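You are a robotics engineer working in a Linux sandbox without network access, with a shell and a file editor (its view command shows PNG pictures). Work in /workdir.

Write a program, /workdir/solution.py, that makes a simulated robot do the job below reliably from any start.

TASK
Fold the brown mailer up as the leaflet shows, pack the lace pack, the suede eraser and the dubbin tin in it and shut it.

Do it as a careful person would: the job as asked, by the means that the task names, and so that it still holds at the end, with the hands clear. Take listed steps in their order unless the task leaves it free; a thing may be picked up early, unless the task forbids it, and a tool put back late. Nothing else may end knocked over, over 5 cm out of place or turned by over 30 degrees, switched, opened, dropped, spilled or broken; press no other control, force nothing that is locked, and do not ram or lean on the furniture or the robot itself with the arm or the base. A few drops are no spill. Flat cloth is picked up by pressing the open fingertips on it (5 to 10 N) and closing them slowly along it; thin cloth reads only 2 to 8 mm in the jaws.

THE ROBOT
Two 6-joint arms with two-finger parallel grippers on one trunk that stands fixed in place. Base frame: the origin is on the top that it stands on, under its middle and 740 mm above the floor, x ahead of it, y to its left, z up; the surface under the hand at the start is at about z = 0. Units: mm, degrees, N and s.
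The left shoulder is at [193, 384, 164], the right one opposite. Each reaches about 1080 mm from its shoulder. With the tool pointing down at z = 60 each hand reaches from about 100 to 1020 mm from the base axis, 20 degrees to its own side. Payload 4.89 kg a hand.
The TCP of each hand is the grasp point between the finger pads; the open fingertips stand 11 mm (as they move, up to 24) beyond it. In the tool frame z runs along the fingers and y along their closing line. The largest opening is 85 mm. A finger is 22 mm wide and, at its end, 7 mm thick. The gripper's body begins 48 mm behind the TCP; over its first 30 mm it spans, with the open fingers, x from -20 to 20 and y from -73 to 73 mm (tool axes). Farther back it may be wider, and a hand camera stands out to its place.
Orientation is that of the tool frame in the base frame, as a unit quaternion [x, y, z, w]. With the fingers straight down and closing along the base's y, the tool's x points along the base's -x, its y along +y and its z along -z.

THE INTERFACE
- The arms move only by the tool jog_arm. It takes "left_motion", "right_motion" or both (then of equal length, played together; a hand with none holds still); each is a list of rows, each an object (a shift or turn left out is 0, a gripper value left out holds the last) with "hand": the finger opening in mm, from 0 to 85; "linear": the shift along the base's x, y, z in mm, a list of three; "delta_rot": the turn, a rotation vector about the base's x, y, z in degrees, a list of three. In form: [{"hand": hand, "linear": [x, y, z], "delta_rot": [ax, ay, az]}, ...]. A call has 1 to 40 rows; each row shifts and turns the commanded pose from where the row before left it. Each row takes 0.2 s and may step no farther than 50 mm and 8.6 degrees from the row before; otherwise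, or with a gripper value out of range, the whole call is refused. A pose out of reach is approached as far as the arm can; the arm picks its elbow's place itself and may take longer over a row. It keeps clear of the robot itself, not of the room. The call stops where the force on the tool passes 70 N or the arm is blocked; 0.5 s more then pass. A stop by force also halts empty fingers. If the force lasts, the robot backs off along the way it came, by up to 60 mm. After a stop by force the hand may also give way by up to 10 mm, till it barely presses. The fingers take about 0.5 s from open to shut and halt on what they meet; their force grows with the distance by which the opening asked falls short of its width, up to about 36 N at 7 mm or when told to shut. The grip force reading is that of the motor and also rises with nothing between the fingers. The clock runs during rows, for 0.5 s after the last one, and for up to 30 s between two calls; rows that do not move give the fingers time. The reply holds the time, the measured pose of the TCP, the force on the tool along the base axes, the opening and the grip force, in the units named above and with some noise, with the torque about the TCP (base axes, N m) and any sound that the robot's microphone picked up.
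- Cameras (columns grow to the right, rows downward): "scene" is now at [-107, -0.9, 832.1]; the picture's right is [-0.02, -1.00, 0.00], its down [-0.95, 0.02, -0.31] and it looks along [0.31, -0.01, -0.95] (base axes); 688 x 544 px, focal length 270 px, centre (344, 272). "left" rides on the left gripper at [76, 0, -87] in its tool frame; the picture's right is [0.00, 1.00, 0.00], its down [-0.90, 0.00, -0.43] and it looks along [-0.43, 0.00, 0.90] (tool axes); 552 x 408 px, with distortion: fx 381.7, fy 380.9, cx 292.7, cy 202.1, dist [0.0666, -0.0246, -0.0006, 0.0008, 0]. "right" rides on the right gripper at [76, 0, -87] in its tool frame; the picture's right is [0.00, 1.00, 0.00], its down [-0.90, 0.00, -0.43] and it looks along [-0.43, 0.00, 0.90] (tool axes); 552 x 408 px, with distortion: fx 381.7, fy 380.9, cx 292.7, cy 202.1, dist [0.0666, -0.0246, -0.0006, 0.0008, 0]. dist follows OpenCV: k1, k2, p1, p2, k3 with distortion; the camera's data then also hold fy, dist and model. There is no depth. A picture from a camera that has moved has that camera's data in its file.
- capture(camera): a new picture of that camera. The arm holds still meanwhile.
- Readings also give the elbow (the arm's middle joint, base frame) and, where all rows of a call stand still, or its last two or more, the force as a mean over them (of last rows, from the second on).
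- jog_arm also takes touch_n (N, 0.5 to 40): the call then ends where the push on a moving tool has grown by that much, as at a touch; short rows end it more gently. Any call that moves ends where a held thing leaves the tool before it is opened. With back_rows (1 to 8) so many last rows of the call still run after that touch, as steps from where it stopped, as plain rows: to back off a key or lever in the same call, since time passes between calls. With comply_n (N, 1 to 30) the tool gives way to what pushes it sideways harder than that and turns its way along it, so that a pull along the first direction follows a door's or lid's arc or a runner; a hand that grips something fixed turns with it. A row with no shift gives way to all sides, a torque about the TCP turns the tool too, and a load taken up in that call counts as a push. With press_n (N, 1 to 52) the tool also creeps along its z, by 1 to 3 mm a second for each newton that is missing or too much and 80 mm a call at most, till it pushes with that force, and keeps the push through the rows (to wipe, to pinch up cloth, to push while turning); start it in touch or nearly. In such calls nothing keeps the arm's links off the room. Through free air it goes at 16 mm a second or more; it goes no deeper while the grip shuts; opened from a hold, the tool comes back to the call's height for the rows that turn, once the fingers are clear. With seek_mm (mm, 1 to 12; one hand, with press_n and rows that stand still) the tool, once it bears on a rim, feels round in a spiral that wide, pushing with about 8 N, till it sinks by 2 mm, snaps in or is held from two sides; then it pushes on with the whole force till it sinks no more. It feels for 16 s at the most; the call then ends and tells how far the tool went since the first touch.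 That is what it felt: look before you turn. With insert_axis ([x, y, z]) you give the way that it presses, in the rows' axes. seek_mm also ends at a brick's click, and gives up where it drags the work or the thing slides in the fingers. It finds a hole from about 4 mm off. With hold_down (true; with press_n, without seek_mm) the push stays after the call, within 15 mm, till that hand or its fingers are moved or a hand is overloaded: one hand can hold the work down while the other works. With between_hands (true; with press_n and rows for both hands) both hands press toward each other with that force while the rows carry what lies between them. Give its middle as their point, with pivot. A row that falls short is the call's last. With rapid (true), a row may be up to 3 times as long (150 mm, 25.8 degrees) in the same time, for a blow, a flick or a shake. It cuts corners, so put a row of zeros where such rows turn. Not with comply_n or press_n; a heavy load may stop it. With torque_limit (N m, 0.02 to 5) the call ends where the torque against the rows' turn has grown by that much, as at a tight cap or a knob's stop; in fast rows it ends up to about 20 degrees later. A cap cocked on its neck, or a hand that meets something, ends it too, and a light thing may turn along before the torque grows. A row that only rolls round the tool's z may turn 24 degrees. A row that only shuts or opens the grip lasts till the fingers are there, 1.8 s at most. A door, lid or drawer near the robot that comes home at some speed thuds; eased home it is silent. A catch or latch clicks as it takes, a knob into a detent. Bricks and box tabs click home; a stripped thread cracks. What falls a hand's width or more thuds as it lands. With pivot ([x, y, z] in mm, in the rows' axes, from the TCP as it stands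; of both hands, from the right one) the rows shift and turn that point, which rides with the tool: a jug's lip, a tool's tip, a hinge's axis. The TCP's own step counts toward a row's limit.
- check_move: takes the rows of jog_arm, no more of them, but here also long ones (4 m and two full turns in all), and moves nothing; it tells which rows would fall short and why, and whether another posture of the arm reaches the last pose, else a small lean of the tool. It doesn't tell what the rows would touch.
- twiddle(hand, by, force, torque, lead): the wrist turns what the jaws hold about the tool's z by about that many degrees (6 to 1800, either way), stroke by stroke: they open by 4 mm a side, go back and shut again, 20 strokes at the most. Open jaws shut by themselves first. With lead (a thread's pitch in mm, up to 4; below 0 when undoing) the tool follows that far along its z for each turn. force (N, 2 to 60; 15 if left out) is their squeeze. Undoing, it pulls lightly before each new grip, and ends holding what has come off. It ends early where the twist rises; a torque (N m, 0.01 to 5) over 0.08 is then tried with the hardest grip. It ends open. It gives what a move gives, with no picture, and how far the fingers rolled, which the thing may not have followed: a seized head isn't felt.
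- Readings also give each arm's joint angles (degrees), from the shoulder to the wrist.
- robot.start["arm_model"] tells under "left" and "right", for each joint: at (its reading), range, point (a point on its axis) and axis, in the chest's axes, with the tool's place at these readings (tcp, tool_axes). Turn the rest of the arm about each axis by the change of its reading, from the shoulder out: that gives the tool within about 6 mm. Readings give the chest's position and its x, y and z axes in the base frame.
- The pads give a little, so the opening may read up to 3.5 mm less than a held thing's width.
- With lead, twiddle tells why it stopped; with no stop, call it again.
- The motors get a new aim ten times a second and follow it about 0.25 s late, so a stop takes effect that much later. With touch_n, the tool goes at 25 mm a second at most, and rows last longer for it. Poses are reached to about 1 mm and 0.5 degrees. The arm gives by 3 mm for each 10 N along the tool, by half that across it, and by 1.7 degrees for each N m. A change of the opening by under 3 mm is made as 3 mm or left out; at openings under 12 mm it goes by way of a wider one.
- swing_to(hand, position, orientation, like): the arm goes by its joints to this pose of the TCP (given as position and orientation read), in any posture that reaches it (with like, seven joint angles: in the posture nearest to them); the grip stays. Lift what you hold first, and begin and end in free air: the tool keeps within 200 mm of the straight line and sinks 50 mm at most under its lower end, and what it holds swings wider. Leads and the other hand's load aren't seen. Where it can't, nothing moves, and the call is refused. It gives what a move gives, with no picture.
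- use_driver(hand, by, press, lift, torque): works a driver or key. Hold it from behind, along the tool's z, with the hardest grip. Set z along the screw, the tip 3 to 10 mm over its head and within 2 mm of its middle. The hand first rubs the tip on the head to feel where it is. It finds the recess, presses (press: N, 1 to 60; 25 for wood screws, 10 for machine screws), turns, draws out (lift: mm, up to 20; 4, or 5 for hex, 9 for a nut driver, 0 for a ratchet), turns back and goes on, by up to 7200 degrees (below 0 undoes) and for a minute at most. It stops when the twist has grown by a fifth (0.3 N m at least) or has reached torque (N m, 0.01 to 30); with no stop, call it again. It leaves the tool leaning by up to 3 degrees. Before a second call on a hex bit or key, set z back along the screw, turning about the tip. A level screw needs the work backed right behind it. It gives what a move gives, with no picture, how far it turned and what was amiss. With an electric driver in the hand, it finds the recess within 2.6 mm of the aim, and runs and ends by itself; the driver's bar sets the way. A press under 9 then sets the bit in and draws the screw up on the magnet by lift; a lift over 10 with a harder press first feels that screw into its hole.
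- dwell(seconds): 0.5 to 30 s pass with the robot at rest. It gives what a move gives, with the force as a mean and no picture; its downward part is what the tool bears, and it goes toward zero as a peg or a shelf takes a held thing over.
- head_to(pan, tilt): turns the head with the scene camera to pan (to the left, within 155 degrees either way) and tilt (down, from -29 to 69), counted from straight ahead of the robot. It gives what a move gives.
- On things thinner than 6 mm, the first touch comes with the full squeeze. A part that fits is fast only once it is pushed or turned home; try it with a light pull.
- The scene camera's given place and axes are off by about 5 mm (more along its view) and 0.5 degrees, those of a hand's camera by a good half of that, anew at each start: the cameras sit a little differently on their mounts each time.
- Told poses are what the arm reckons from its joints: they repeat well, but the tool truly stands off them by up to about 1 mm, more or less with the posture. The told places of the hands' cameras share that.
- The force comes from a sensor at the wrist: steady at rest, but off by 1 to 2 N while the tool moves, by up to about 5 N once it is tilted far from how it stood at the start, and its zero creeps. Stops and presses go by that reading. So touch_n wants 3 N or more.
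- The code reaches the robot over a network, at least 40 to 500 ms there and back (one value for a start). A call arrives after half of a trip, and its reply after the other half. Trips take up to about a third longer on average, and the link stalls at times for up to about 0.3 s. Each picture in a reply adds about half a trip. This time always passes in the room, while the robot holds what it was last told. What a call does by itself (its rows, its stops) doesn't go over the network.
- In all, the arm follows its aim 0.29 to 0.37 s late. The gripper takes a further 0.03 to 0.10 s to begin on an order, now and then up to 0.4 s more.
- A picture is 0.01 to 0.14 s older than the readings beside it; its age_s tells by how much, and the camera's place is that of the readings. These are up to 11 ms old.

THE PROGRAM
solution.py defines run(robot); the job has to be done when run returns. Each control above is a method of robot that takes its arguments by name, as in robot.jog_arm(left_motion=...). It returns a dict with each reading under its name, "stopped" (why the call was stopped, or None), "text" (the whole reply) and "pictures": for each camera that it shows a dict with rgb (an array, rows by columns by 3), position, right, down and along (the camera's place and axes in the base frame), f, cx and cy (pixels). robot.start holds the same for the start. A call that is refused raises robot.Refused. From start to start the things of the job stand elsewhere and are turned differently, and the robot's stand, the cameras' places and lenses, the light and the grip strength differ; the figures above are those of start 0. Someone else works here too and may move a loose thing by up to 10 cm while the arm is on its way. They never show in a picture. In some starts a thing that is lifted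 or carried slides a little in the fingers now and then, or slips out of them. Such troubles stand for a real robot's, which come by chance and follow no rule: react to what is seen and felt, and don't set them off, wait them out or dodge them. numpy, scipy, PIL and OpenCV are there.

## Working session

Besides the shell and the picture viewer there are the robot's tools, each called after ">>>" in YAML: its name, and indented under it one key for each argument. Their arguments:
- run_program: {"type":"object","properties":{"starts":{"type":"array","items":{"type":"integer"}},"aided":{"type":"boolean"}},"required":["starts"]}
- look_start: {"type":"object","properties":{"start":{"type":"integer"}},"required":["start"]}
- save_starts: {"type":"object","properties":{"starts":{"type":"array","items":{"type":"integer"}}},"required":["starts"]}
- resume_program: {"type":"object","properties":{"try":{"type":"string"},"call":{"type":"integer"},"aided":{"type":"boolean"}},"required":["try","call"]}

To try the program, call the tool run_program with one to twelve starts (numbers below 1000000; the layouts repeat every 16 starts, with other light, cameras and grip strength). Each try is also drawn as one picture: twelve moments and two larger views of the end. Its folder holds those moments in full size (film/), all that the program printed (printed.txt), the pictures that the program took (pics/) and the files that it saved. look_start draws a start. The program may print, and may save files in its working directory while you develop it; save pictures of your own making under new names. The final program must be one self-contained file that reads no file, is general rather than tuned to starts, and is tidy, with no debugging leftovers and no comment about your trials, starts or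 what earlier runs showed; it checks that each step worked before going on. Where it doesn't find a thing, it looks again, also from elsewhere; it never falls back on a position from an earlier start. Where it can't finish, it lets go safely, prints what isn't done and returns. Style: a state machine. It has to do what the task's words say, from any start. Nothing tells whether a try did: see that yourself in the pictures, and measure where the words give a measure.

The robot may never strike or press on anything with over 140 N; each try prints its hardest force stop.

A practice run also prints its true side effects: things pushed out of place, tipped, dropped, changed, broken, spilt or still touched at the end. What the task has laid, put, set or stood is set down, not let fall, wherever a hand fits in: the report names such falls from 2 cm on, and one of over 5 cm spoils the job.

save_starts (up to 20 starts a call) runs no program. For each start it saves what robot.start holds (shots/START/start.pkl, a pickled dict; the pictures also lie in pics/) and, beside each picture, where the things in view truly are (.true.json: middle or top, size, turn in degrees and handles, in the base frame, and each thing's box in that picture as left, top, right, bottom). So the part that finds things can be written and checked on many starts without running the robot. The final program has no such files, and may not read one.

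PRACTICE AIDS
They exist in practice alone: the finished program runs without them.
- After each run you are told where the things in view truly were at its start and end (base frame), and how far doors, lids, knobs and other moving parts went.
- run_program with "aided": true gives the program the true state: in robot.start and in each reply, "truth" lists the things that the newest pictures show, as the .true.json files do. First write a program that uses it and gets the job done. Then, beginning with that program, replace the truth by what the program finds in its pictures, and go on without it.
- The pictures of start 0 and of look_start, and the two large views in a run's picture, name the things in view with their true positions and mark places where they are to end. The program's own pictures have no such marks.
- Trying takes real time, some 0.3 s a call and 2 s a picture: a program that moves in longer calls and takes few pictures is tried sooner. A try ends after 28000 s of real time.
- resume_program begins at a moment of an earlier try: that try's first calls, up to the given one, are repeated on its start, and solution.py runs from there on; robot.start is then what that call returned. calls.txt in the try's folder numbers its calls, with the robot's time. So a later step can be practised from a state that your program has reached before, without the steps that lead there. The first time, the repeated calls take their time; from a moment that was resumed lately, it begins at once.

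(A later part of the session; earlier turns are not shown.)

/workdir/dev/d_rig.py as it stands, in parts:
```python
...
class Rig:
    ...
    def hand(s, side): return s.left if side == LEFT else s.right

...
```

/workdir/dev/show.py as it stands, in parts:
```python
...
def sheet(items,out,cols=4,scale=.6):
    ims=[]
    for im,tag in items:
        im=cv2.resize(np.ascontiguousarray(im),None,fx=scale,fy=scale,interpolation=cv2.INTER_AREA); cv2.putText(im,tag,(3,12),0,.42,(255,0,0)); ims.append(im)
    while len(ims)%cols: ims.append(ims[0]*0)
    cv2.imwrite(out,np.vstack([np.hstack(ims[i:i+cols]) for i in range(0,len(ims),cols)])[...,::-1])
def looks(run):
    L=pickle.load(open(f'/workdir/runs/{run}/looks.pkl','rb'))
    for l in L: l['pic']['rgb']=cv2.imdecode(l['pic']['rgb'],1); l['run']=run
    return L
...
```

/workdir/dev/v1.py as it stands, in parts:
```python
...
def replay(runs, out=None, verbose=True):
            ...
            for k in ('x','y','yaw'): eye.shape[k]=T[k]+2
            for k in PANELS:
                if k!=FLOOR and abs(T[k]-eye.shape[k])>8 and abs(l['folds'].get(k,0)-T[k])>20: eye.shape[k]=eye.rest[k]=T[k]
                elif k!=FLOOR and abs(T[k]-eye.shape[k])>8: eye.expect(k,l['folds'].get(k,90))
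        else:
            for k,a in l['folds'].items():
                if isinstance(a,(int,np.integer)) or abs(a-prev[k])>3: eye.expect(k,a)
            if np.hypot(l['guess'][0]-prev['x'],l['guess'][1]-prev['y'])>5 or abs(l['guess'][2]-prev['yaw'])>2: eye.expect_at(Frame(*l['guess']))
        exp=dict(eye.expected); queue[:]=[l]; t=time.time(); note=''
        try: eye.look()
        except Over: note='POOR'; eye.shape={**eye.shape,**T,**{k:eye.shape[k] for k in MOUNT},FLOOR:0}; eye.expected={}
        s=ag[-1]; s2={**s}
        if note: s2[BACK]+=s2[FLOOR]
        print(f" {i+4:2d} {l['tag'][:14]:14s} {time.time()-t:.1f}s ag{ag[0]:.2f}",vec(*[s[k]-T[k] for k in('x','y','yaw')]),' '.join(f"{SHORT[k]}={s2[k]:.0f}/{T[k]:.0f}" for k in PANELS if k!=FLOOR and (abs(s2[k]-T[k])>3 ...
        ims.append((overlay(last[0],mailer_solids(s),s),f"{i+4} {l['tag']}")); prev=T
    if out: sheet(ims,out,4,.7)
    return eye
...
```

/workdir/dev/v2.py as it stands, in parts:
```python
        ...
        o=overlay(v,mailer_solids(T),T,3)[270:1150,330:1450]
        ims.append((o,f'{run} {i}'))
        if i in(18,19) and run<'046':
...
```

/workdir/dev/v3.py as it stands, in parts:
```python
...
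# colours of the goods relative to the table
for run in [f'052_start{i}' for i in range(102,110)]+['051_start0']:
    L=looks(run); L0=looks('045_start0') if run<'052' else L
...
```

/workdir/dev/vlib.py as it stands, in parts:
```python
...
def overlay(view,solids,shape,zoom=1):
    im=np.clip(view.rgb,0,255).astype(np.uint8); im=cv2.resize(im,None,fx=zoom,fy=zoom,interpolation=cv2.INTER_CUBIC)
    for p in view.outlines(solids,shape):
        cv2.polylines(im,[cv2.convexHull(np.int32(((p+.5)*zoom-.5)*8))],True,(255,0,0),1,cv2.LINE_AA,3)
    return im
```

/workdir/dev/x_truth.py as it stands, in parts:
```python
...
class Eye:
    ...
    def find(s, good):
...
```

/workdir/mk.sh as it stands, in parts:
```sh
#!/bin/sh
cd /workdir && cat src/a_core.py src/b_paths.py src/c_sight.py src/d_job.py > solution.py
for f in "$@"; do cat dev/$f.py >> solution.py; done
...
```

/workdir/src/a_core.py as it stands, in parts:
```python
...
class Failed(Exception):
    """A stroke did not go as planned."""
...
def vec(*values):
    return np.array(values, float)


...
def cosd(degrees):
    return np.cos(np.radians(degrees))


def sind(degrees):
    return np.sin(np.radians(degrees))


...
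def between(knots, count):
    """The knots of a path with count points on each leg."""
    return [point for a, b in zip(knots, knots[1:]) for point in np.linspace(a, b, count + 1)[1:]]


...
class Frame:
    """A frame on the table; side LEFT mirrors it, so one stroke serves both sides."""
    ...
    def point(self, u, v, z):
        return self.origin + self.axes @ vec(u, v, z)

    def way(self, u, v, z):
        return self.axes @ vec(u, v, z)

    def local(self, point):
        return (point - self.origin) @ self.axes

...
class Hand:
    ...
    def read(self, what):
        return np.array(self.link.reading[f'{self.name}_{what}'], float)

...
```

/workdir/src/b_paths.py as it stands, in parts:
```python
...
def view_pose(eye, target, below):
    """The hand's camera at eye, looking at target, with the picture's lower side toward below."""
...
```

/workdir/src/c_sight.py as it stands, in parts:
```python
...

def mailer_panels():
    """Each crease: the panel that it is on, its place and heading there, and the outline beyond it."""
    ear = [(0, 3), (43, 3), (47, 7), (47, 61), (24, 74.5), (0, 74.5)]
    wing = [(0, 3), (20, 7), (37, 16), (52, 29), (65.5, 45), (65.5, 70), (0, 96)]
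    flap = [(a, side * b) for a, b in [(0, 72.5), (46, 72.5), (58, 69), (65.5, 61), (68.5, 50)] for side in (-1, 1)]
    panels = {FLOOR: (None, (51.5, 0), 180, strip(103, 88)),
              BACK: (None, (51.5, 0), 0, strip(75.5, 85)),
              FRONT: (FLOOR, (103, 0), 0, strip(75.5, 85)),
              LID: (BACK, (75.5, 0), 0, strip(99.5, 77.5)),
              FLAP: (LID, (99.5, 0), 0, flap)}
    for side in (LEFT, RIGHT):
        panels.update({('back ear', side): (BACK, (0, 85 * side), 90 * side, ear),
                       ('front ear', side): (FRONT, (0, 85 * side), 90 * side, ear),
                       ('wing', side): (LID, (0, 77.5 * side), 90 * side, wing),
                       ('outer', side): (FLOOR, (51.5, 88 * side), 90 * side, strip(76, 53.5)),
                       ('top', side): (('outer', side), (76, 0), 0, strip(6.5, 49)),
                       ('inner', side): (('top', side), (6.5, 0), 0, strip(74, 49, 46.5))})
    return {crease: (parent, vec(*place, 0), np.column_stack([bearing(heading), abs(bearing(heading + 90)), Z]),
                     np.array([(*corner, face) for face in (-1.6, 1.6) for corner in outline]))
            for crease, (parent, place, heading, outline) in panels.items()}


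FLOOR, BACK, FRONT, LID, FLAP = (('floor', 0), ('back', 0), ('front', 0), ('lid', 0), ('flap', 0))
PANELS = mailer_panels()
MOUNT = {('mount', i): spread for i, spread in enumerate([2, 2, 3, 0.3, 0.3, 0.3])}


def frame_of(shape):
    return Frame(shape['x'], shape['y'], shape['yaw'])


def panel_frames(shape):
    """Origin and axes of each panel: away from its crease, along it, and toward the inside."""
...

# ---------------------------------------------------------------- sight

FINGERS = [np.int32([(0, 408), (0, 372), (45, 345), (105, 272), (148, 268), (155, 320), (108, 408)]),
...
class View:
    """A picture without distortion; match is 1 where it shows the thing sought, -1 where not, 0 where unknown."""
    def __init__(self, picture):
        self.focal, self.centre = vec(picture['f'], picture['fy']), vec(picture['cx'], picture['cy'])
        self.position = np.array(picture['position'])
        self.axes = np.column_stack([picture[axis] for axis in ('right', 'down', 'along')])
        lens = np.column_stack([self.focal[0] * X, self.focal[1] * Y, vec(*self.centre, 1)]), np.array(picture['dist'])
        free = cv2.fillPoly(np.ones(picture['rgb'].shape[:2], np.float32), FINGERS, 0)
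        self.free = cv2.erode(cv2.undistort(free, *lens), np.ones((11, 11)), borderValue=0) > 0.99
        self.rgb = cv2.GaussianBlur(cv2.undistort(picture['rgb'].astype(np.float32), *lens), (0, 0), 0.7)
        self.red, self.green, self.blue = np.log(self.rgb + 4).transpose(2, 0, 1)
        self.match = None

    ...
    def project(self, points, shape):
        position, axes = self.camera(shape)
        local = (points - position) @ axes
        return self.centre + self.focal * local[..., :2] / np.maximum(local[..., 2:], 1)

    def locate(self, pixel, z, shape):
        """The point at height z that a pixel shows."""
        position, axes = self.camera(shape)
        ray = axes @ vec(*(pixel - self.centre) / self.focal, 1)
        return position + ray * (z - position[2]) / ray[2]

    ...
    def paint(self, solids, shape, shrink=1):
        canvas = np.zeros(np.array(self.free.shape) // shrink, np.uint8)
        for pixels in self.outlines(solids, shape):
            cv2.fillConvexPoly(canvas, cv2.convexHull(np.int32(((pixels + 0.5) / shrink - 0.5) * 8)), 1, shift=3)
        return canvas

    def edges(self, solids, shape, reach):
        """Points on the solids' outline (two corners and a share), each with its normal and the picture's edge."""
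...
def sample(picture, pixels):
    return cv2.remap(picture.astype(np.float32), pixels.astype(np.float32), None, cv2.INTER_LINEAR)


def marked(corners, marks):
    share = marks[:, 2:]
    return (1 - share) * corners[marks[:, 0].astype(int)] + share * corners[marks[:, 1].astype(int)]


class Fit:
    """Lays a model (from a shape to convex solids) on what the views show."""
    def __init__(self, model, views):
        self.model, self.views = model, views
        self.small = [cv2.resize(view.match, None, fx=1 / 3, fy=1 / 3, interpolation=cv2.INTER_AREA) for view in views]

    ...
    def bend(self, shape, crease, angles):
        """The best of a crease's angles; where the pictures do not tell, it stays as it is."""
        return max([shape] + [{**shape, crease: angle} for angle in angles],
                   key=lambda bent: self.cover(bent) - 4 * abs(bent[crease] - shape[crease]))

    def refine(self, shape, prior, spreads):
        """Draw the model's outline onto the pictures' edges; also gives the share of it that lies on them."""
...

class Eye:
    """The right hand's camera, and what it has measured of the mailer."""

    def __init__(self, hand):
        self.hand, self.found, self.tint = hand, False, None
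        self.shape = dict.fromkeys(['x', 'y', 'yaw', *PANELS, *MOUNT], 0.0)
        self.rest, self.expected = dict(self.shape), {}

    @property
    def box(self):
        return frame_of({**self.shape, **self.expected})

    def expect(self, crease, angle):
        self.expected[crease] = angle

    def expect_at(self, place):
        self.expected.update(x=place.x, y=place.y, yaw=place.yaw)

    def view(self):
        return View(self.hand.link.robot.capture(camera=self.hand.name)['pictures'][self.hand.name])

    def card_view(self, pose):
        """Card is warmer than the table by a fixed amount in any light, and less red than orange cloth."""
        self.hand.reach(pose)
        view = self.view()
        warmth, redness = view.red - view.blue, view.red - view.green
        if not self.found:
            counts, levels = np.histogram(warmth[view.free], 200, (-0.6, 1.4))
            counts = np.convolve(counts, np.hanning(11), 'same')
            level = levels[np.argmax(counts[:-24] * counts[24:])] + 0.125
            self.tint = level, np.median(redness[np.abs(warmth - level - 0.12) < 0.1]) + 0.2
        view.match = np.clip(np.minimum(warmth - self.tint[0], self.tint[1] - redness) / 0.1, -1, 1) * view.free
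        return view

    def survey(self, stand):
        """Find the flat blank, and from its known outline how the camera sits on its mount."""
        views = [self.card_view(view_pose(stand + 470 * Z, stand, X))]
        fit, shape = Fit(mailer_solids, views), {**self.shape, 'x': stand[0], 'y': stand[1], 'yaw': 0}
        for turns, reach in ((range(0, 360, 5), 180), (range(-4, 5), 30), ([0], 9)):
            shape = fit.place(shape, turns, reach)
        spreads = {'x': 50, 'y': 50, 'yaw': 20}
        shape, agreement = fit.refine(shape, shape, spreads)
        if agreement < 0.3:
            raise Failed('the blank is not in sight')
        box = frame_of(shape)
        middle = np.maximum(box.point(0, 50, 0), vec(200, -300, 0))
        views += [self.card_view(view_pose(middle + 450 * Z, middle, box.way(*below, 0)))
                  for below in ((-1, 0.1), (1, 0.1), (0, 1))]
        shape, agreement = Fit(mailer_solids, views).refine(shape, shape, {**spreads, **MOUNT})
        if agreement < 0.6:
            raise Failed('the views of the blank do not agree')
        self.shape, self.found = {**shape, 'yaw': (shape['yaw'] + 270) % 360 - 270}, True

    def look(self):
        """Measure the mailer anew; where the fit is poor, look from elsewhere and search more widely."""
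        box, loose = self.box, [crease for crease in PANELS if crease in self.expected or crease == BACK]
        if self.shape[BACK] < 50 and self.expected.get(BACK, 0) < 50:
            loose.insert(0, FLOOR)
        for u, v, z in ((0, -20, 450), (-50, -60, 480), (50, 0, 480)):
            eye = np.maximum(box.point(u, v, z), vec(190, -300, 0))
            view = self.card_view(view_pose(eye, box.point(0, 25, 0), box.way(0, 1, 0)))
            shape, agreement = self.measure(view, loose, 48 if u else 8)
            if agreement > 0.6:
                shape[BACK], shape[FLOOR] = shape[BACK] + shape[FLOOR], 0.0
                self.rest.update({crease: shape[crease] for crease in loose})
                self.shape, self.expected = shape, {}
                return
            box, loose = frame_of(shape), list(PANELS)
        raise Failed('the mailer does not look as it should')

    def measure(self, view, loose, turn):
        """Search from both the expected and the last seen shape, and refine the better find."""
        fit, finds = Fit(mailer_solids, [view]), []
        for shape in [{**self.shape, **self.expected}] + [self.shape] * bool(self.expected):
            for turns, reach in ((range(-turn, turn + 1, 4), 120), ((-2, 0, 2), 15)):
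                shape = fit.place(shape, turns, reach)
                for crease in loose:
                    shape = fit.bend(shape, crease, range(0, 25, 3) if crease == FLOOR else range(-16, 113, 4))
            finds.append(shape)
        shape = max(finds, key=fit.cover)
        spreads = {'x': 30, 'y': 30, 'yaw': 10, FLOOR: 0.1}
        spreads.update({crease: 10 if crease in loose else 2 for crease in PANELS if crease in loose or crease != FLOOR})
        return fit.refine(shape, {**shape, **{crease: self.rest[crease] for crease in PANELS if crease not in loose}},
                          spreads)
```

```bash
cd /workdir; python3 - <<'E'
s=open('src/c_sight.py').read()
i=s.index('class Eye:')
s=s[:i]+'''class Eye:
    """The right hand's camera, and what it has measured of the mailer."""

    def __init__(self, hand):
        self.hand, self.found, self.tint = hand, False, None
        self.shape = dict.fromkeys(['x', 'y', 'yaw', *PANELS, *MOUNT], 0.0)
        self.rest = dict.fromkeys(PANELS, 0.0)
        self.expected, self.settled, self.last_view = {}, set(), None

    @property
    def box(self):
        return frame_of({**self.shape, **self.expected})

    def expect(self, crease, angle):
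        self.expected[crease] = angle

    def expect_at(self, place):
        self.expected.update(x=place.x, y=place.y, yaw=place.yaw)

    def settle(self, crease, angle):
        """Take note of a crease that the locked walls keep at this angle."""
        self.shape[crease] = self.rest[crease] = angle
        self.expected.pop(crease, None)
        self.settled.add(crease)

    def view(self):
        self.last_view = View(self.hand.link.robot.capture(camera=self.hand.name)['pictures'][self.hand.name])
        return self.last_view

    def card_view(self, pose):
        """In any light card is warmer than the table by the same amount; what is warmer still tells nothing."""
        self.hand.reach(pose)
        view = self.view()
        warmth = view.tint.sum(axis=2)
        if not self.found:
            counts, levels = np.histogram(warmth[view.free], 200, (-0.6, 1.4))
            counts = np.convolve(counts, np.hanning(11), 'same')
            level = levels[np.argmax(counts[:-24] * counts[24:])] + 0.245
            self.tint = np.median(view.tint[np.abs(warmth - level) < 0.08], axis=0)
        view.match = np.interp(warmth - self.tint.sum(), [-0.22, -0.02, 0.08, 0.16], [-1, 1, 1, 0]) * view.free
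        return view

    def survey(self, stand):
        """Find the flat blank, and from its known outline how the camera sits on its mount."""
        views = [self.card_view(view_pose(stand + 470 * Z, stand, X))]
        fit, shape = Fit(mailer_solids, views), {**self.shape, 'x': stand[0], 'y': stand[1], 'yaw': 0}
        for turns, reach in ((range(0, 360, 5), 180), (range(-4, 5), 30), ([0], 9)):
            shape = fit.place(shape, turns, reach)
        shape, agreement = fit.refine(shape, shape, PLACE)
        if agreement < 0.3:
            raise Failed('the blank is not in sight')
        box = frame_of(shape)
        middle = np.maximum(box.point(0, 50, 0), vec(200, -300, 0))
        views += [self.card_view(view_pose(middle + 450 * Z, middle, box.way(*below, 0)))
                  for below in ((-1, 0.1), (1, 0.1), (0, 1))]
        shape, agreement = Fit(mailer_solids, views).refine(shape, shape, {**PLACE, **MOUNT})
        if agreement < 0.6:
            raise Failed('the views of the blank do not agree')
        self.shape, self.found = {**shape, 'yaw': (shape['yaw'] + 270) % 360 - 270}, True

    def look(self):
        """Measure the mailer anew; where the fit is poor, look from elsewhere and search more widely."""
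        box, lying = self.box, max(self.shape[BACK], self.expected.get(BACK, 0)) < 50
        free = [crease for crease in PANELS if crease not in self.settled and (crease != FLOOR or lying)]
        loose = [crease for crease in free if crease in self.expected or crease in (FLOOR, BACK)]
        for u, v, z in ((0, -20, 440), (-50, -60, 480), (50, 0, 480)):
            eye = np.maximum(box.point(u, v, z), vec(190, -300, 0))
            view = self.card_view(view_pose(eye, box.point(0, 25, 0), box.way(0, 1, 0)))
            shape, agreement = self.measure(view, free, loose, 48 if u else 8)
            if agreement > 0.6:
                shape[BACK], shape[FLOOR] = shape[BACK] + shape[FLOOR], 0.0
                shape.update({ear: ear_angle(view, shape, ear) for ear in loose if 'ear' in ear[0] and shape[ear] > 20})
                self.rest.update({crease: shape[crease] for crease in loose})
                self.shape, self.expected = shape, {}
                return
            box, loose = frame_of(shape), free
        raise Failed('the mailer does not look as it should')

    def measure(self, view, free, loose, turn):
        """Search from both the expected and the last seen shape, and refine the better find."""
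        fit, finds = Fit(mailer_solids, [view]), []
        for shape in [{**self.shape, **self.expected}] + [self.shape] * bool(self.expected):
            for turns, reach in ((range(-turn, turn + 1, 4), 120), ((-2, 0, 2), 15)):
                shape = fit.place(shape, turns, reach)
                for crease in loose:
                    shape = fit.bend(shape, crease, range(0, 25, 3) if crease == FLOOR else range(-21, 112, 3))
            finds.append(shape)
        shape = max(finds, key=fit.cover)
        spreads = {**dict.fromkeys(self.settled, 0.4), **dict.fromkeys(free, 2), **dict.fromkeys(loose, 10), **PLACE}
        return fit.refine(shape, {**shape, **self.rest, **{crease: shape[crease] for crease in loose}}, spreads)

    def spot(self, good, view, base):
        """Where a good lies whose underside is at about the height base, or None if the view does not show it."""
        tint = view.tint - self.tint
        inside = np.minimum(tint - good.tints[0], good.tints[1] - tint).min(axis=2)
        view.match = cv2.morphologyEx(np.clip(inside / 0.1, -1, 1), cv2.MORPH_CLOSE, np.ones((5, 5))) * view.free
        fit, finds = Fit(lambda shape: good_solids(good, shape), [view]), [(0.5, None)]
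        _, _, blobs, middles = cv2.connectedComponentsWithStats(np.uint8(view.match > 0))
        for area, middle in zip(blobs[1:, cv2.CC_STAT_AREA], middles[1:]):
            x, y, _ = view.locate(middle, base + 14, self.shape)
            shape = {**self.shape, 'x': x, 'y': y, 'yaw': -90, 'z': base}
            if 0.25 < area / max(view.paint(fit.model(shape), shape).sum(), 1) < 1.8:
                shape = fit.place(fit.place(shape, range(0, 180, 10), 15), range(-6, 7, 3), 9)
                shape, agreement = fit.refine(shape, shape, {**PLACE, 'z': 1.5})
                finds.append((agreement, Frame(shape['x'], shape['y'], (shape['yaw'] + 205) % 180 - 205)))
        return max(finds, key=lambda find: find[0])[1]


def ear_angle(view, shape, ear):
    """A folded ear stands in front of other card, so it is told by the dark line of its cut edge."""
    rim = np.array(between([vec(4, 74.5, 0), vec(24, 74.5, 0), vec(46, 62, 0)], 10))

    def darkness(angle):
        origin, axes = panel_frames({**shape, ear: angle})[ear]
        on, beside = sample(view.brightness, view.project(origin + np.stack([rim, rim - 3.5 * Z]) @ axes.T, shape))
        return np.mean(beside - on)

    return float(max(range(15, 120), key=darkness))
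'''
s=s.replace("""        self.red, self.green, self.blue = np.log(self.rgb + 4).transpose(2, 0, 1)
""","""        logs = np.log(self.rgb + 4)
        self.brightness, self.tint = logs[..., 1], logs[..., :2] - logs[..., 1:]
""")
s=s.replace("""MOUNT = {('mount', i): spread for i, spread in enumerate([2, 2, 3, 0.3, 0.3, 0.3])}
""","""PLACE = {'x': 30, 'y': 30, 'yaw': 10}
MOUNT = {('mount', i): spread for i, spread in enumerate([2, 2, 4, 0.3, 0.3, 0.3])}

# A good is known by its coloured part: its outline, and the range of its tint as against the card's.
Good = namedtuple('Good', 'name outline depth tints length width across along')
GOODS = (Good('lace pack', oblong(90, 32), 17, ((-0.2, 0.4), (0.2, 9)), 90, 32, -48, 2.5),
         Good('suede eraser', oblong(45, 29), 17, ((-9, -0.25), (-0.42, 9)), 85, 29, 49, 2),
         Good('dubbin tin', disc(54), 6, ((0.25, -9), (9, 0.08)), 54, 54, 1, 2))
""")
s=s.replace("""def mailer_panels():""","""def oblong(length, width):
    return tuple((a * length / 2, b * width / 2) for a in (-1, 1) for b in (-1, 1))


def disc(width):
    return tuple((width / 2 * cosd(a), width / 2 * sind(a)) for a in range(0, 360, 18))


def mailer_panels():""")
s=s.replace("""# ---------------------------------------------------------------- sight
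""","""def good_solids(good, shape):
    place = frame_of(shape)
    corners = np.array([(*corner, shape['z'] + 17 - down) for down in (0, good.depth) for corner in good.outline])
    return [place.origin + corners @ place.axes.T]


# ---------------------------------------------------------------- sight
""")
open('src/c_sight.py','w').write(s)
s=open('dev/v1.py').read()
s=s.replace("        exp=dict(eye.expected);","""        for sd in (-1,1):
            if T['outer',sd]>85 and ('outer',sd) not in eye.settled:
                for k,a in (('back ear',90),('front ear',90),('outer',90),('top',88),('inner',90)): eye.settle((k,sd),a)
                for k in (BACK,FRONT): eye.settle(k,88.5 if len(eye.settled)<8 else 90)
        if 'back wall' in l['tag']:
            for sd in (-1,1): eye.expect(('back ear',sd),-12)
        if 'fold the front' in l['tag']:
            for sd in (-1,1): eye.expect(('front ear',sd),-17)
        if 'tuck' in l['tag']: eye.expect(LID,-6)
        exp=dict(eye.expected);""")
s=s.replace("s=ag[-1]; s2={**s}","s=ag[-1]; s2={**s}\n        for k in eye.settled:\n            if 'ear' in k[0]: T[k]=90")
open('dev/v1.py','w').write(s)
E
python3 dev/v1.py 3 14 0
```

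```text
Traceback (most recent call last):
  File "/workdir/dev/v1.py", line 53, in <module>
    for a in sys.argv[1:]: replay(sets.get(a,[a]),'/workdir/tmp/m.png')
                           ~~~~~~^^^^^^^^^^^^^^^^^^^^^^^^^^^^^^^^^^^^^^
  File "/workdir/dev/v1.py", line 15, in replay
    queue+=L[:4]; t=time.time(); eye.survey(vec(200,-85,0)); T=truth(L[0])
                                 ~~~~~~~~~~^^^^^^^^^^^^^^^^
  File "<string>", line 690, in survey
  File "<string>", line 612, in place
cv2.error: OpenCV(4.12.0) /io/opencv/modules/imgproc/src/templmatch.cpp:1168: error: (-215:Assertion failed) (depth == CV_8U || depth == CV_32F) && type == _templ.type() && _img.dims() <= 2 in function 'matchTemplate'
```

```bash
cd /workdir; python3 - <<'E'
s=open('src/c_sight.py').read()
s=s.replace("""        self.small = [cv2.resize(view.match, None, fx=1 / 3, fy=1 / 3, interpolation=cv2.INTER_AREA) for view in views]""","""        self.small = [cv2.resize(np.float32(view.match), None, fx=1 / 3, fy=1 / 3, interpolation=cv2.INTER_AREA)
                      for view in views]""")
open('src/c_sight.py','w').write(s)
E
python3 dev/v1.py 3 14 0
```

```text
['045_start3'] survey 0.4s [ 0.8 -1.8 -0.2] mount [1.24, 0.85, 2.75, 0.19, 0.36, 0.09] [0.17000000178813934, 0.2800000011920929]
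  4 find the maile 0.1s ag0.88 [ 0.4 -1.7 -0.1] BW=-1/-0  
  5 raise the lid  0.2s ag0.86 [ 0.2 -0.9  0.2] BW=-0/1 tip1 
  6 raise the lid  0.2s ag0.87 [ 0.9 -1.8 -0. ] BW=41/39  
  7 make room roun 0.2s ag0.93 [ 0.2 -0.8  0.6] BW=37/36  
  8 make room roun 0.2s ag0.93 [ 0.4 -1.2  0.1] BW=37/36  
  9 make room roun 0.2s ag0.93 [ 0.5 -0.7  0.4] BW=39/37  
 10 make room roun 0.2s ag0.90 [ 0.4 -1.8  0. ] BW=38/37  
 11 fold the back  0.3s ag0.92 [ 0.8 -1.   0.4] BW=83/82 LBE=-14/-12 RBE=-12/-12  
 12 move the maile 0.1s ag0.86 [ 0.4 -0.4  0.3] BW=83/83  
 13 raise the fron 0.2s ag0.85 [ 0.3 -1.1  0. ] BW=83/82 FW=24/24  
 14 fold the front 0.3s ag0.91 [-0.3 -0.6  0.3] BW=82/81 FW=86/86 LFE=-17/-17 RFE=-16/-17  
 15 fold the ears  0.3s ag0.94 [ 1.2 -0.5  0.2] BW=79/78 RBE=65/63 RFE=93/86  
 16 fold the ears  0.3s ag0.94 [ 0.8 -0.8  0.3] BW=75/75 LBE=65/62 LFE=87/87 RFE=93/86  
 17 start an outer 0.2s ag0.93 [ 1.3 -1.   0.4] BW=70/69 LOW=23/0 RFE=93/86  
 18 lock an inner  0.3s ag0.91 [ 0.9 -0.4  0.1] BW=84/84 LBE=65/60 LOW=19/12 LWT=-3/1 LIW=-3/0 RFE=93/86  
 19 lock an inner  0.3s ag0.90 [ 0.7 -0.5 -0.2] BW=84/84 LBE=65/60 LOW=21/11 LWT=-17/1 LIW=10/0 RFE=93/86  
 20 lock an inner  0.3s ag0.90 [ 1.4 -0.7 -0.3] BW=84/83 LBE=65/60 LOW=21/12 LWT=-18/1 LIW=11/0 RFE=93/86  
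 21 lock an inner  0.3s ag0.92 [ 1.5 -0.9  0.6] BW=83/83 LBE=65/59 LOW=21/11 LWT=-23/0 LIW=16/0 RFE=93/86  
['045_start14', '047_start14'] survey 0.4s [ 0.5 -0.7  0.7] mount [1.21, 2.59, -1.13, -0.19, -0.01, 0.09] [0.25, 0.30000001192092896]
  4 find the maile 0.1s ag0.92 [ 0.3 -0.5  0.6] BW=-1/-0  
  5 raise the lid  0.2s ag0.83 [0.  0.  0.5] BW=17/17 tip16 
  6 raise the lid  0.2s ag0.83 [ 0.6  0.7 -0.3] BW=21/21 tip21 
  7 raise the lid  0.2s ag0.84 [0.1 0.1 0.2] BW=26/25 TF=0/-12 tip21 
  8 make room roun 0.2s ag0.93 [1.2 0.5 0.1] BW=26/25 TF=-0/-12  
  9 make room roun 0.2s ag0.92 [ 0.8 -0.3  0.4] BW=27/26 TF=-0/-12  
 10 make room roun 0.2s ag0.88 [-0.3  0.5  0.7] BW=28/27 TF=-0/-12 tip9 
 11 fold the back  0.3s ag0.87 [ 0.6 -0.9 -0. ] BW=83/83 L=-3/1 TF=-3/-12 LBE=-13/-14 RBE=-15/-14  
 12 move the maile 0.2s ag0.87 [0.7 0.4 0.2] BW=85/85 TF=-4/-10  
 13 raise the fron 0.2s ag0.83 [ 0.9  0.6 -0.1] BW=84/84 FW=26/25 L=-2/1 TF=-4/-10  
 14 fold the front 0.4s ag0.86 [-0.  -0.5  0.1] BW=84/83 FW=88/88 L=-2/1 TF=-4/-10 LFE=-20/-21 RFE=-21/-21  
 15 fold the ears  0.3s ag0.84 [ 1.4 -0.5  0.4] BW=81/81 TF=-3/-10 RBE=65/62 RFE=87/85  
 16 fold the ears  0.3s ag0.93 [ 0.4 -0.3  0.1] BW=77/77 TF=-1/-10 LBE=66/64 LFE=87/86  
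 17 start an outer 0.2s ag0.90 [0.6 0.6 0.4] BW=71/71 TF=-1/-10 LOW=25/0  
 18 lock an inner  0.3s ag0.78 [ 1.1 -0.1  0. ] BW=85/85 TF=-3/-9 LBE=66/62 LOW=19/6 LWT=-3/1 LIW=-4/0  
 19 lock an inner  0.3s ag0.80 [0.3 0.3 0.1] BW=85/85 TF=-3/-9 LBE=66/61 LOW=20/6 LWT=-5/1 LIW=-5/0  
 20 lock an inner  0.4s ag0.83 [ 0.4 -0.8 -0. ] BW=85/85 TF=-3/-9 LBE=66/61 LOW=21/6 LWT=-22/0 LIW=13/0 RBE=65/62  
 21 lock an inner  0.4s ag0.86 [0.7 0.2 0.6] BW=85/85 TF=-3/-9 LBE=66/60 LOW=21/6 LWT=-25/0 LIW=16/0  
 22 raise the lid  0.7s ag0.56 [ 1.   0.9 -0.1] BW=-0/20 FW=36/0 LBE=29/-0 LFE=8/0 LOW=-1/0 LWT=-29/-0 LIW=49/0 RBE=6/0 RFE=24/0 tip20 POOR
 23 raise the lid  0.2s ag0.45 [ 1.5  0.5 -0.4] BW=1/27 FW=88/0 LBE=66/-0 LFE=87/0 LOW=16/0 LWT=-28/-0 LIW=14/-0 RBE=65/0 RFE=87/1 tip21 POOR
['045_start0', '049_start0', '051_start0'] survey 0.4s [-0.8 -0.2 -0.1] mount [0.4, 0.97, 0.94, -0.21, 0.09, -0.01] [0.09000000357627869, 0.23000000417232513]
  4 find the maile 0.1s ag0.90 [-0.4  0.2 -0.2] BW=-1/-0  
  5 raise the lid  0.2s ag0.91 [-0.8  0.1  0.4] BW=39/38  
  6 make room roun 0.2s ag0.88 [-1.  -0.5  0.5] BW=35/35  
  7 make room roun 0.2s ag0.92 [-0.8  0.2 -0.1] BW=35/35  
  8 fold the back  0.3s ag0.93 [-0.4  0.4  0.2] BW=82/82 LBE=-12/-12 RBE=-12/-12  
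  9 move the maile 0.2s ag0.90 [-0.1 -0.9  0.5] BW=83/83  
 10 raise the fron 0.2s ag0.83 [-0.5 -0.1  0.3] BW=82/82 FW=26/25  
 11 fold the front 0.3s ag0.91 [ 0.2 -0.5  0.4] BW=82/81 FW=86/86 LFE=-16/-17 RFE=-16/-17  
 12 fold the ears  0.3s ag0.99 [-0.1 -0.3  0.6] BW=79/79 RBE=65/63 RFE=87/86  
 13 fold the ears  0.3s ag0.95 [ 0.2 -0.5  0.3] BW=75/75 LBE=66/64 LFE=87/86  
 14 start an outer 0.2s ag0.96 [-0.  -0.2  0.1] BW=70/70 LOW=24/0  
 15 lock an inner  0.3s ag0.93 [-0.3 -0.3  0.4] BW=84/84 LBE=66/62 LOW=18/13 LWT=0/1 LIW=-0/0  
 16 lock an inner  0.3s ag0.92 [-0.7 -0.7 -0.1] BW=84/84 LBE=66/61 LOW=18/12 LWT=-1/1 LIW=-2/0  
 17 lock an inner  0.3s ag0.91 [-0.4 -0.4 -0. ] BW=83/84 LBE=66/61 LOW=20/12 LWT=-3/0 LIW=-3/0  
 18 lock an inner  0.3s ag0.91 [ 0.2  0.4 -0.1] BW=84/84 LBE=66/61 LOW=19/12 LWT=-21/0 LIW=18/0  
 19 lock an inner  0.1s ag0.99 [ 0.1  0.4 -0. ] BW=88/88  
 20 start an outer 0.2s ag0.88 [ 1.5  0.4 -0.4] BW=89/88 LFE=90/90 RBE=65/68 ROW=14/0  
 21 lock an inner  0.1s ag0.98 [ 0.2 -0.7  0.5] BW=90/89 LFE=90/90  
 22 set the box re 0.1s ag0.91 [ 0.2 -0.2  0.5] BW=90/90 LFE=90/90 RFE=90/90 ROW=89/90  
 23 pack the lace  0.1s ag0.91 [-0.  -0.3  0.5] BW=90/90 LFE=90/90 RFE=90/90 ROW=89/90  
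 24 pack the lace  0.1s ag0.90 [ 0.1 -0.2  0.5] BW=90/90 LFE=90/90 RFE=90/90 ROW=89/90  
 25 pack the lace  0.1s ag0.90 [ 0.2 -0.3  0.5] BW=90/90 LBE=90/90 RBE=90/90  
 26 pack the suede 0.1s ag0.91 [ 0.3 -0.3  0.4] BW=90/90  
 27 pack the dubbi 0.1s ag0.93 [ 0.2 -0.2  0.5] BW=90/90  
 28 fold a wing    0.2s ag0.86 [ 1.2 -0.8  0.2] BW=90/89 LLW=90/90  
 29 fold a wing    0.2s ag0.85 [0.1 0.2 0.5] BW=90/89 RLW=90/89  
 30 fold the tuck  0.2s ag0.97 [0.3 0.3 0.4] BW=90/91 L=-6/-7 TF=48/49  
 31 shut the lid   0.2s ag1.00 [-0.5 -0.2  0.1] BW=90/91 L=81/92 TF=90/88  
```

```bash
cd /workdir; cat > dev/v4.py <<'E'
from v1 import *
import io,contextlib
ims=[]; err={}
for run in [f'052_start{i}' for i in range(102,110)]+['051_start0','050_start0']:
    with contextlib.redirect_stdout(io.StringIO()): eye=replay([run] if run>'052' else ['045_start0'])
    for i,l in enumerate(looks(run)):
        if l['kind'] not in('tray','hover','held') and not (l['tag'].startswith('pack') and run<'052'): continue
        v=View(l['pic'])
        for g in GOODS:
            t=l['seen'].get(g.name)
            if l['kind'] in('hover','held') and l['good']!=g.name: continue
            if l['kind']=='look' and t['centre'][1]>150: continue
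            if l['kind']=='tray' and t['centre'][1]<150: continue
            t0=time.time(); base=t['foot_top_z'][0] if l['kind']=='held' else 3; F=eye.spot(g,v,base)
            if F is None: print(run,i,l['kind'],g.name,'NONE',t['centre']); ims.append((v.rgb.astype(np.uint8),f'{run} {i} {g.name}')); continue
            T=Frame(*t['centre'][:2],(t['yaw']+205)%180-205 if g.length>54 else -90 if l['kind']!='held' else -172); e=T.local(F.origin)[:2]
            err.setdefault((g.name,l['kind']),[]).append([*e,F.yaw-T.yaw if g.length>54 else 0,time.time()-t0])
            if run[-3:] in('102','rt0') and len(ims)<24 and (l['kind']!='hover' or i%4==3) and (l['kind']!='tray' or l['good']==g.name):
                sh={**eye.shape,'x':F.x,'y':F.y,'yaw':F.yaw,'z':base}; ims.append((overlay(v,good_solids(g,sh),sh),f'{run} {i}'))
for k,e in sorted(err.items()): e=np.array(e); print(k,len(e),'mean',e.mean(0).round(1),'sd',e.std(0).round(1),'min',e.min(0).round(1),'max',e.max(0).round(1))
sheet(ims[:24],'tmp/m.png',4,.8)
E
python3 dev/v4.py
```

```text
052_start102 8 held lace pack NONE [283.0, 40.0, 100.0]
052_start102 12 held suede eraser NONE [283.0, 41.0, 100.0]
052_start104 8 held lace pack NONE [282.0, 40.0, 100.0]
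052_start104 12 held suede eraser NONE [283.0, 41.0, 100.0]
052_start106 8 held lace pack NONE [282.0, 40.0, 100.0]
052_start107 8 held lace pack NONE [283.0, 40.0, 100.0]
052_start107 12 held suede eraser NONE [285.0, 40.0, 100.0]
052_start108 8 held lace pack NONE [283.0, 40.0, 100.0]
052_start108 12 held suede eraser NONE [284.0, 40.0, 100.0]
052_start109 12 held suede eraser NONE [284.0, 41.0, 100.0]
('dubbin tin', 'held') 9 mean [1.  0.2 0.  0. ] sd [0.8 0.5 0.  0. ] min [-0.  -0.5  0.   0. ] max [2.4 1.  0.  0.1]
('dubbin tin', 'hover') 18 mean [-1.1  0.2  0.   0. ] sd [0.5 0.3 0.  0. ] min [-2.2 -0.6  0.   0. ] max [0.1 0.8 0.  0. ]
('dubbin tin', 'look') 2 mean [-0.8 -0.8  0.   0. ] sd [1.2 0.1 0.  0. ] min [-1.9 -1.   0.   0. ] max [ 0.4 -0.7  0.   0. ]
('dubbin tin', 'tray') 29 mean [-0.8 -0.3  0.   0. ] sd [0.6 0.4 0.  0. ] min [-1.9 -0.9  0.   0. ] max [0.2 0.9 0.  0.1]
('lace pack', 'held') 5 mean [-0.2  0.5  0.1  0. ] sd [4.3 0.4 0.3 0. ] min [-2.8 -0.2 -0.2  0. ] max [8.4 0.9 0.5 0. ]
('lace pack', 'hover') 20 mean [-1.9  0.3  0.2  0. ] sd [0.5 0.6 0.4 0. ] min [-2.8 -0.8 -0.3  0. ] max [-0.6  1.5  0.9  0. ]
('lace pack', 'look') 6 mean [ 0.8 -0.   0.2  0. ] sd [0.6 0.2 0.8 0. ] min [-0.1 -0.3 -0.7  0. ] max [1.5 0.2 1.7 0. ]
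('lace pack', 'tray') 25 mean [-2.5  0.7  0.2  0. ] sd [0.6 0.7 0.4 0. ] min [-3.5 -0.8 -0.4  0. ] max [-1.3  2.   1.   0. ]
('suede eraser', 'held') 4 mean [-0.1  0.6 -0.4  0. ] sd [6.2 0.2 0.7 0. ] min [-10.7   0.3  -1.1   0. ] max [3.8 0.8 0.7 0. ]
('suede eraser', 'hover') 20 mean [-1.2  0.3  0.3  0. ] sd [1.6 0.6 0.4 0. ] min [-4.  -1.  -0.4  0. ] max [0.8 1.1 1.  0. ]
('suede eraser', 'look') 4 mean [ 8.   0.9 -0.4  0. ] sd [0.2 0.3 0.4 0. ] min [ 7.7  0.5 -0.7  0. ] max [8.3 1.3 0.3 0. ]
('suede eraser', 'tray') 27 mean [-2.7  0.1  0.3  0. ] sd [1.3 0.8 0.6 0. ] min [-4.9 -1.7 -0.5  0. ] max [-0.7  1.4  1.6  0. ]
```

View /workdir/tmp/m.png

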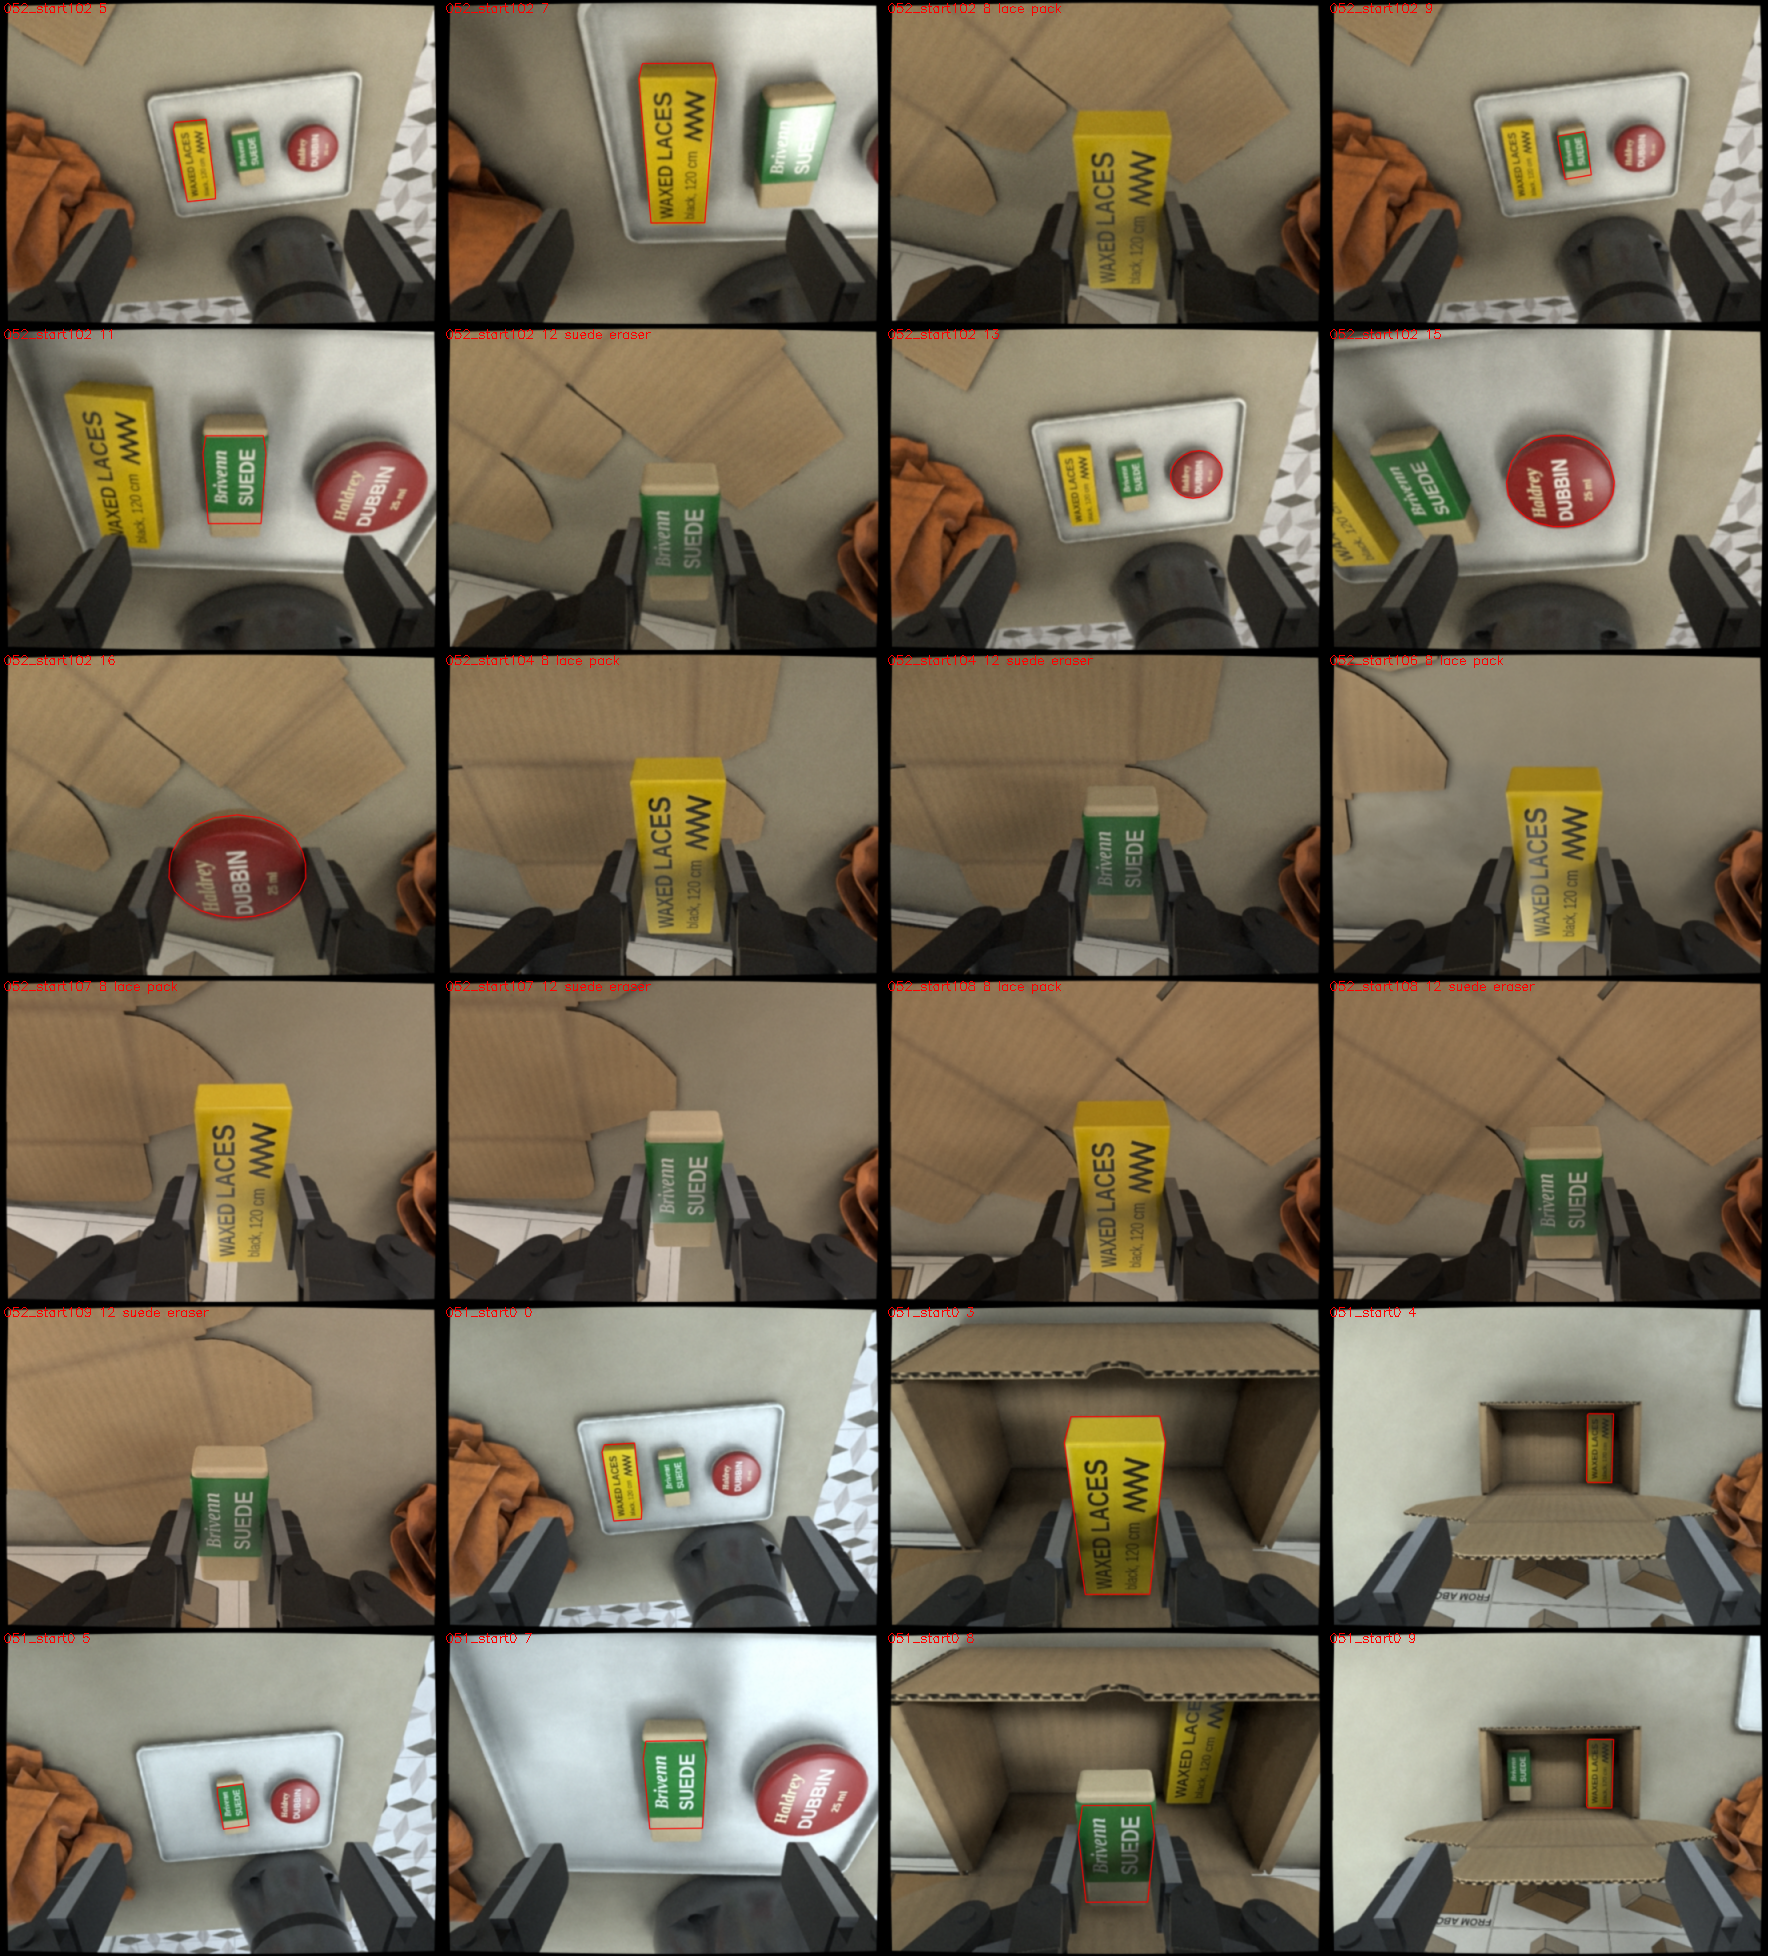

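```bash
cd /workdir; cat > dev/v5.py <<'E'
from v1 import *
import io,contextlib
data={g.name:[] for g in GOODS}
for run in [f'052_start{i}' for i in range(102,110)]:
    with contextlib.redirect_stdout(io.StringIO()): eye=replay([run])
    for i,l in enumerate(looks(run)):
        if l['kind'] not in('tray','hover'): continue
        for g in GOODS:
            if l['good']!=g.name: continue
            v=View(l['pic']); eye.spot(g,v,3); t=l['seen'][g.name]
            data[g.name].append((v,eye.shape,Frame(*t['centre'][:2],t['yaw'])))
def solids(g,p):
    bx=lambda a,b,c: np.array([(x,y,z) for x in a for y in b for z in c],float)
    a=(p['a0'],p['a1']); w=p['w']/2; top=p['top']; bot=p['bot']
    if g.name[0]=='l': return [bx(a,(-w,w),(bot,top))]
    if g.name[0]=='s': return [bx(a,(-w,w),(top-.5,top)),bx(a,(-w,-w+.5),(bot,top)),bx(a,(w-.5,w),(bot,top))]
    return [np.array([(x,y,z) for z in(bot,top) for x,y in disc(p['w'])])]
for g,p in zip(GOODS,[dict(a0=-45,a1=45,w=32,top=21,bot=4),dict(a0=-16,a1=29,w=29,top=21,bot=4),dict(a0=0,a1=0,w=54,top=21,bot=14)]):
    for it in range(5):
        J=[];R=[]
        for v,sh,F in data[g.name]:
            mk=lambda p:[F.origin+s@F.axes.T for s in solids(g,p)]
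            m,n,e,c=v.edges(mk(p),sh,6); m,n,e=m[c],n[c],e[c]
            f=lambda p:((v.project(marked(np.vstack(mk(p)),m),sh)-e)*n).sum(1)
            r=f(p); R.append(r); J.append(np.column_stack([(f({**p,k:p[k]+.1})-r)/.1 for k in p]))
        R=np.concatenate(R); J=np.vstack(J); w=1/(1+(R/2)**2)
        d=np.linalg.solve((J.T*w)@J+np.eye(5)*3,-(J.T*w)@R); p={k:p[k]+x for k,x in zip(p,d)}
    print(g.name,{k:round(float(x),1) for k,x in p.items()},np.median(np.abs(R)))
E
python3 dev/v5.py
```

```text
lace pack {'a0': -42.9, 'a1': 43.9, 'w': 31.3, 'top': 24.5, 'bot': 6.4} 0.9999999999999906
suede eraser {'a0': -13.8, 'a1': 29.6, 'w': 28.8, 'top': 23.4, 'bot': 8.6} 1.0000000000000213
dubbin tin {'a0': 0.0, 'a1': 0.0, 'w': 52.8, 'top': 22.7, 'bot': 15.2} 0.5000000000000135
```

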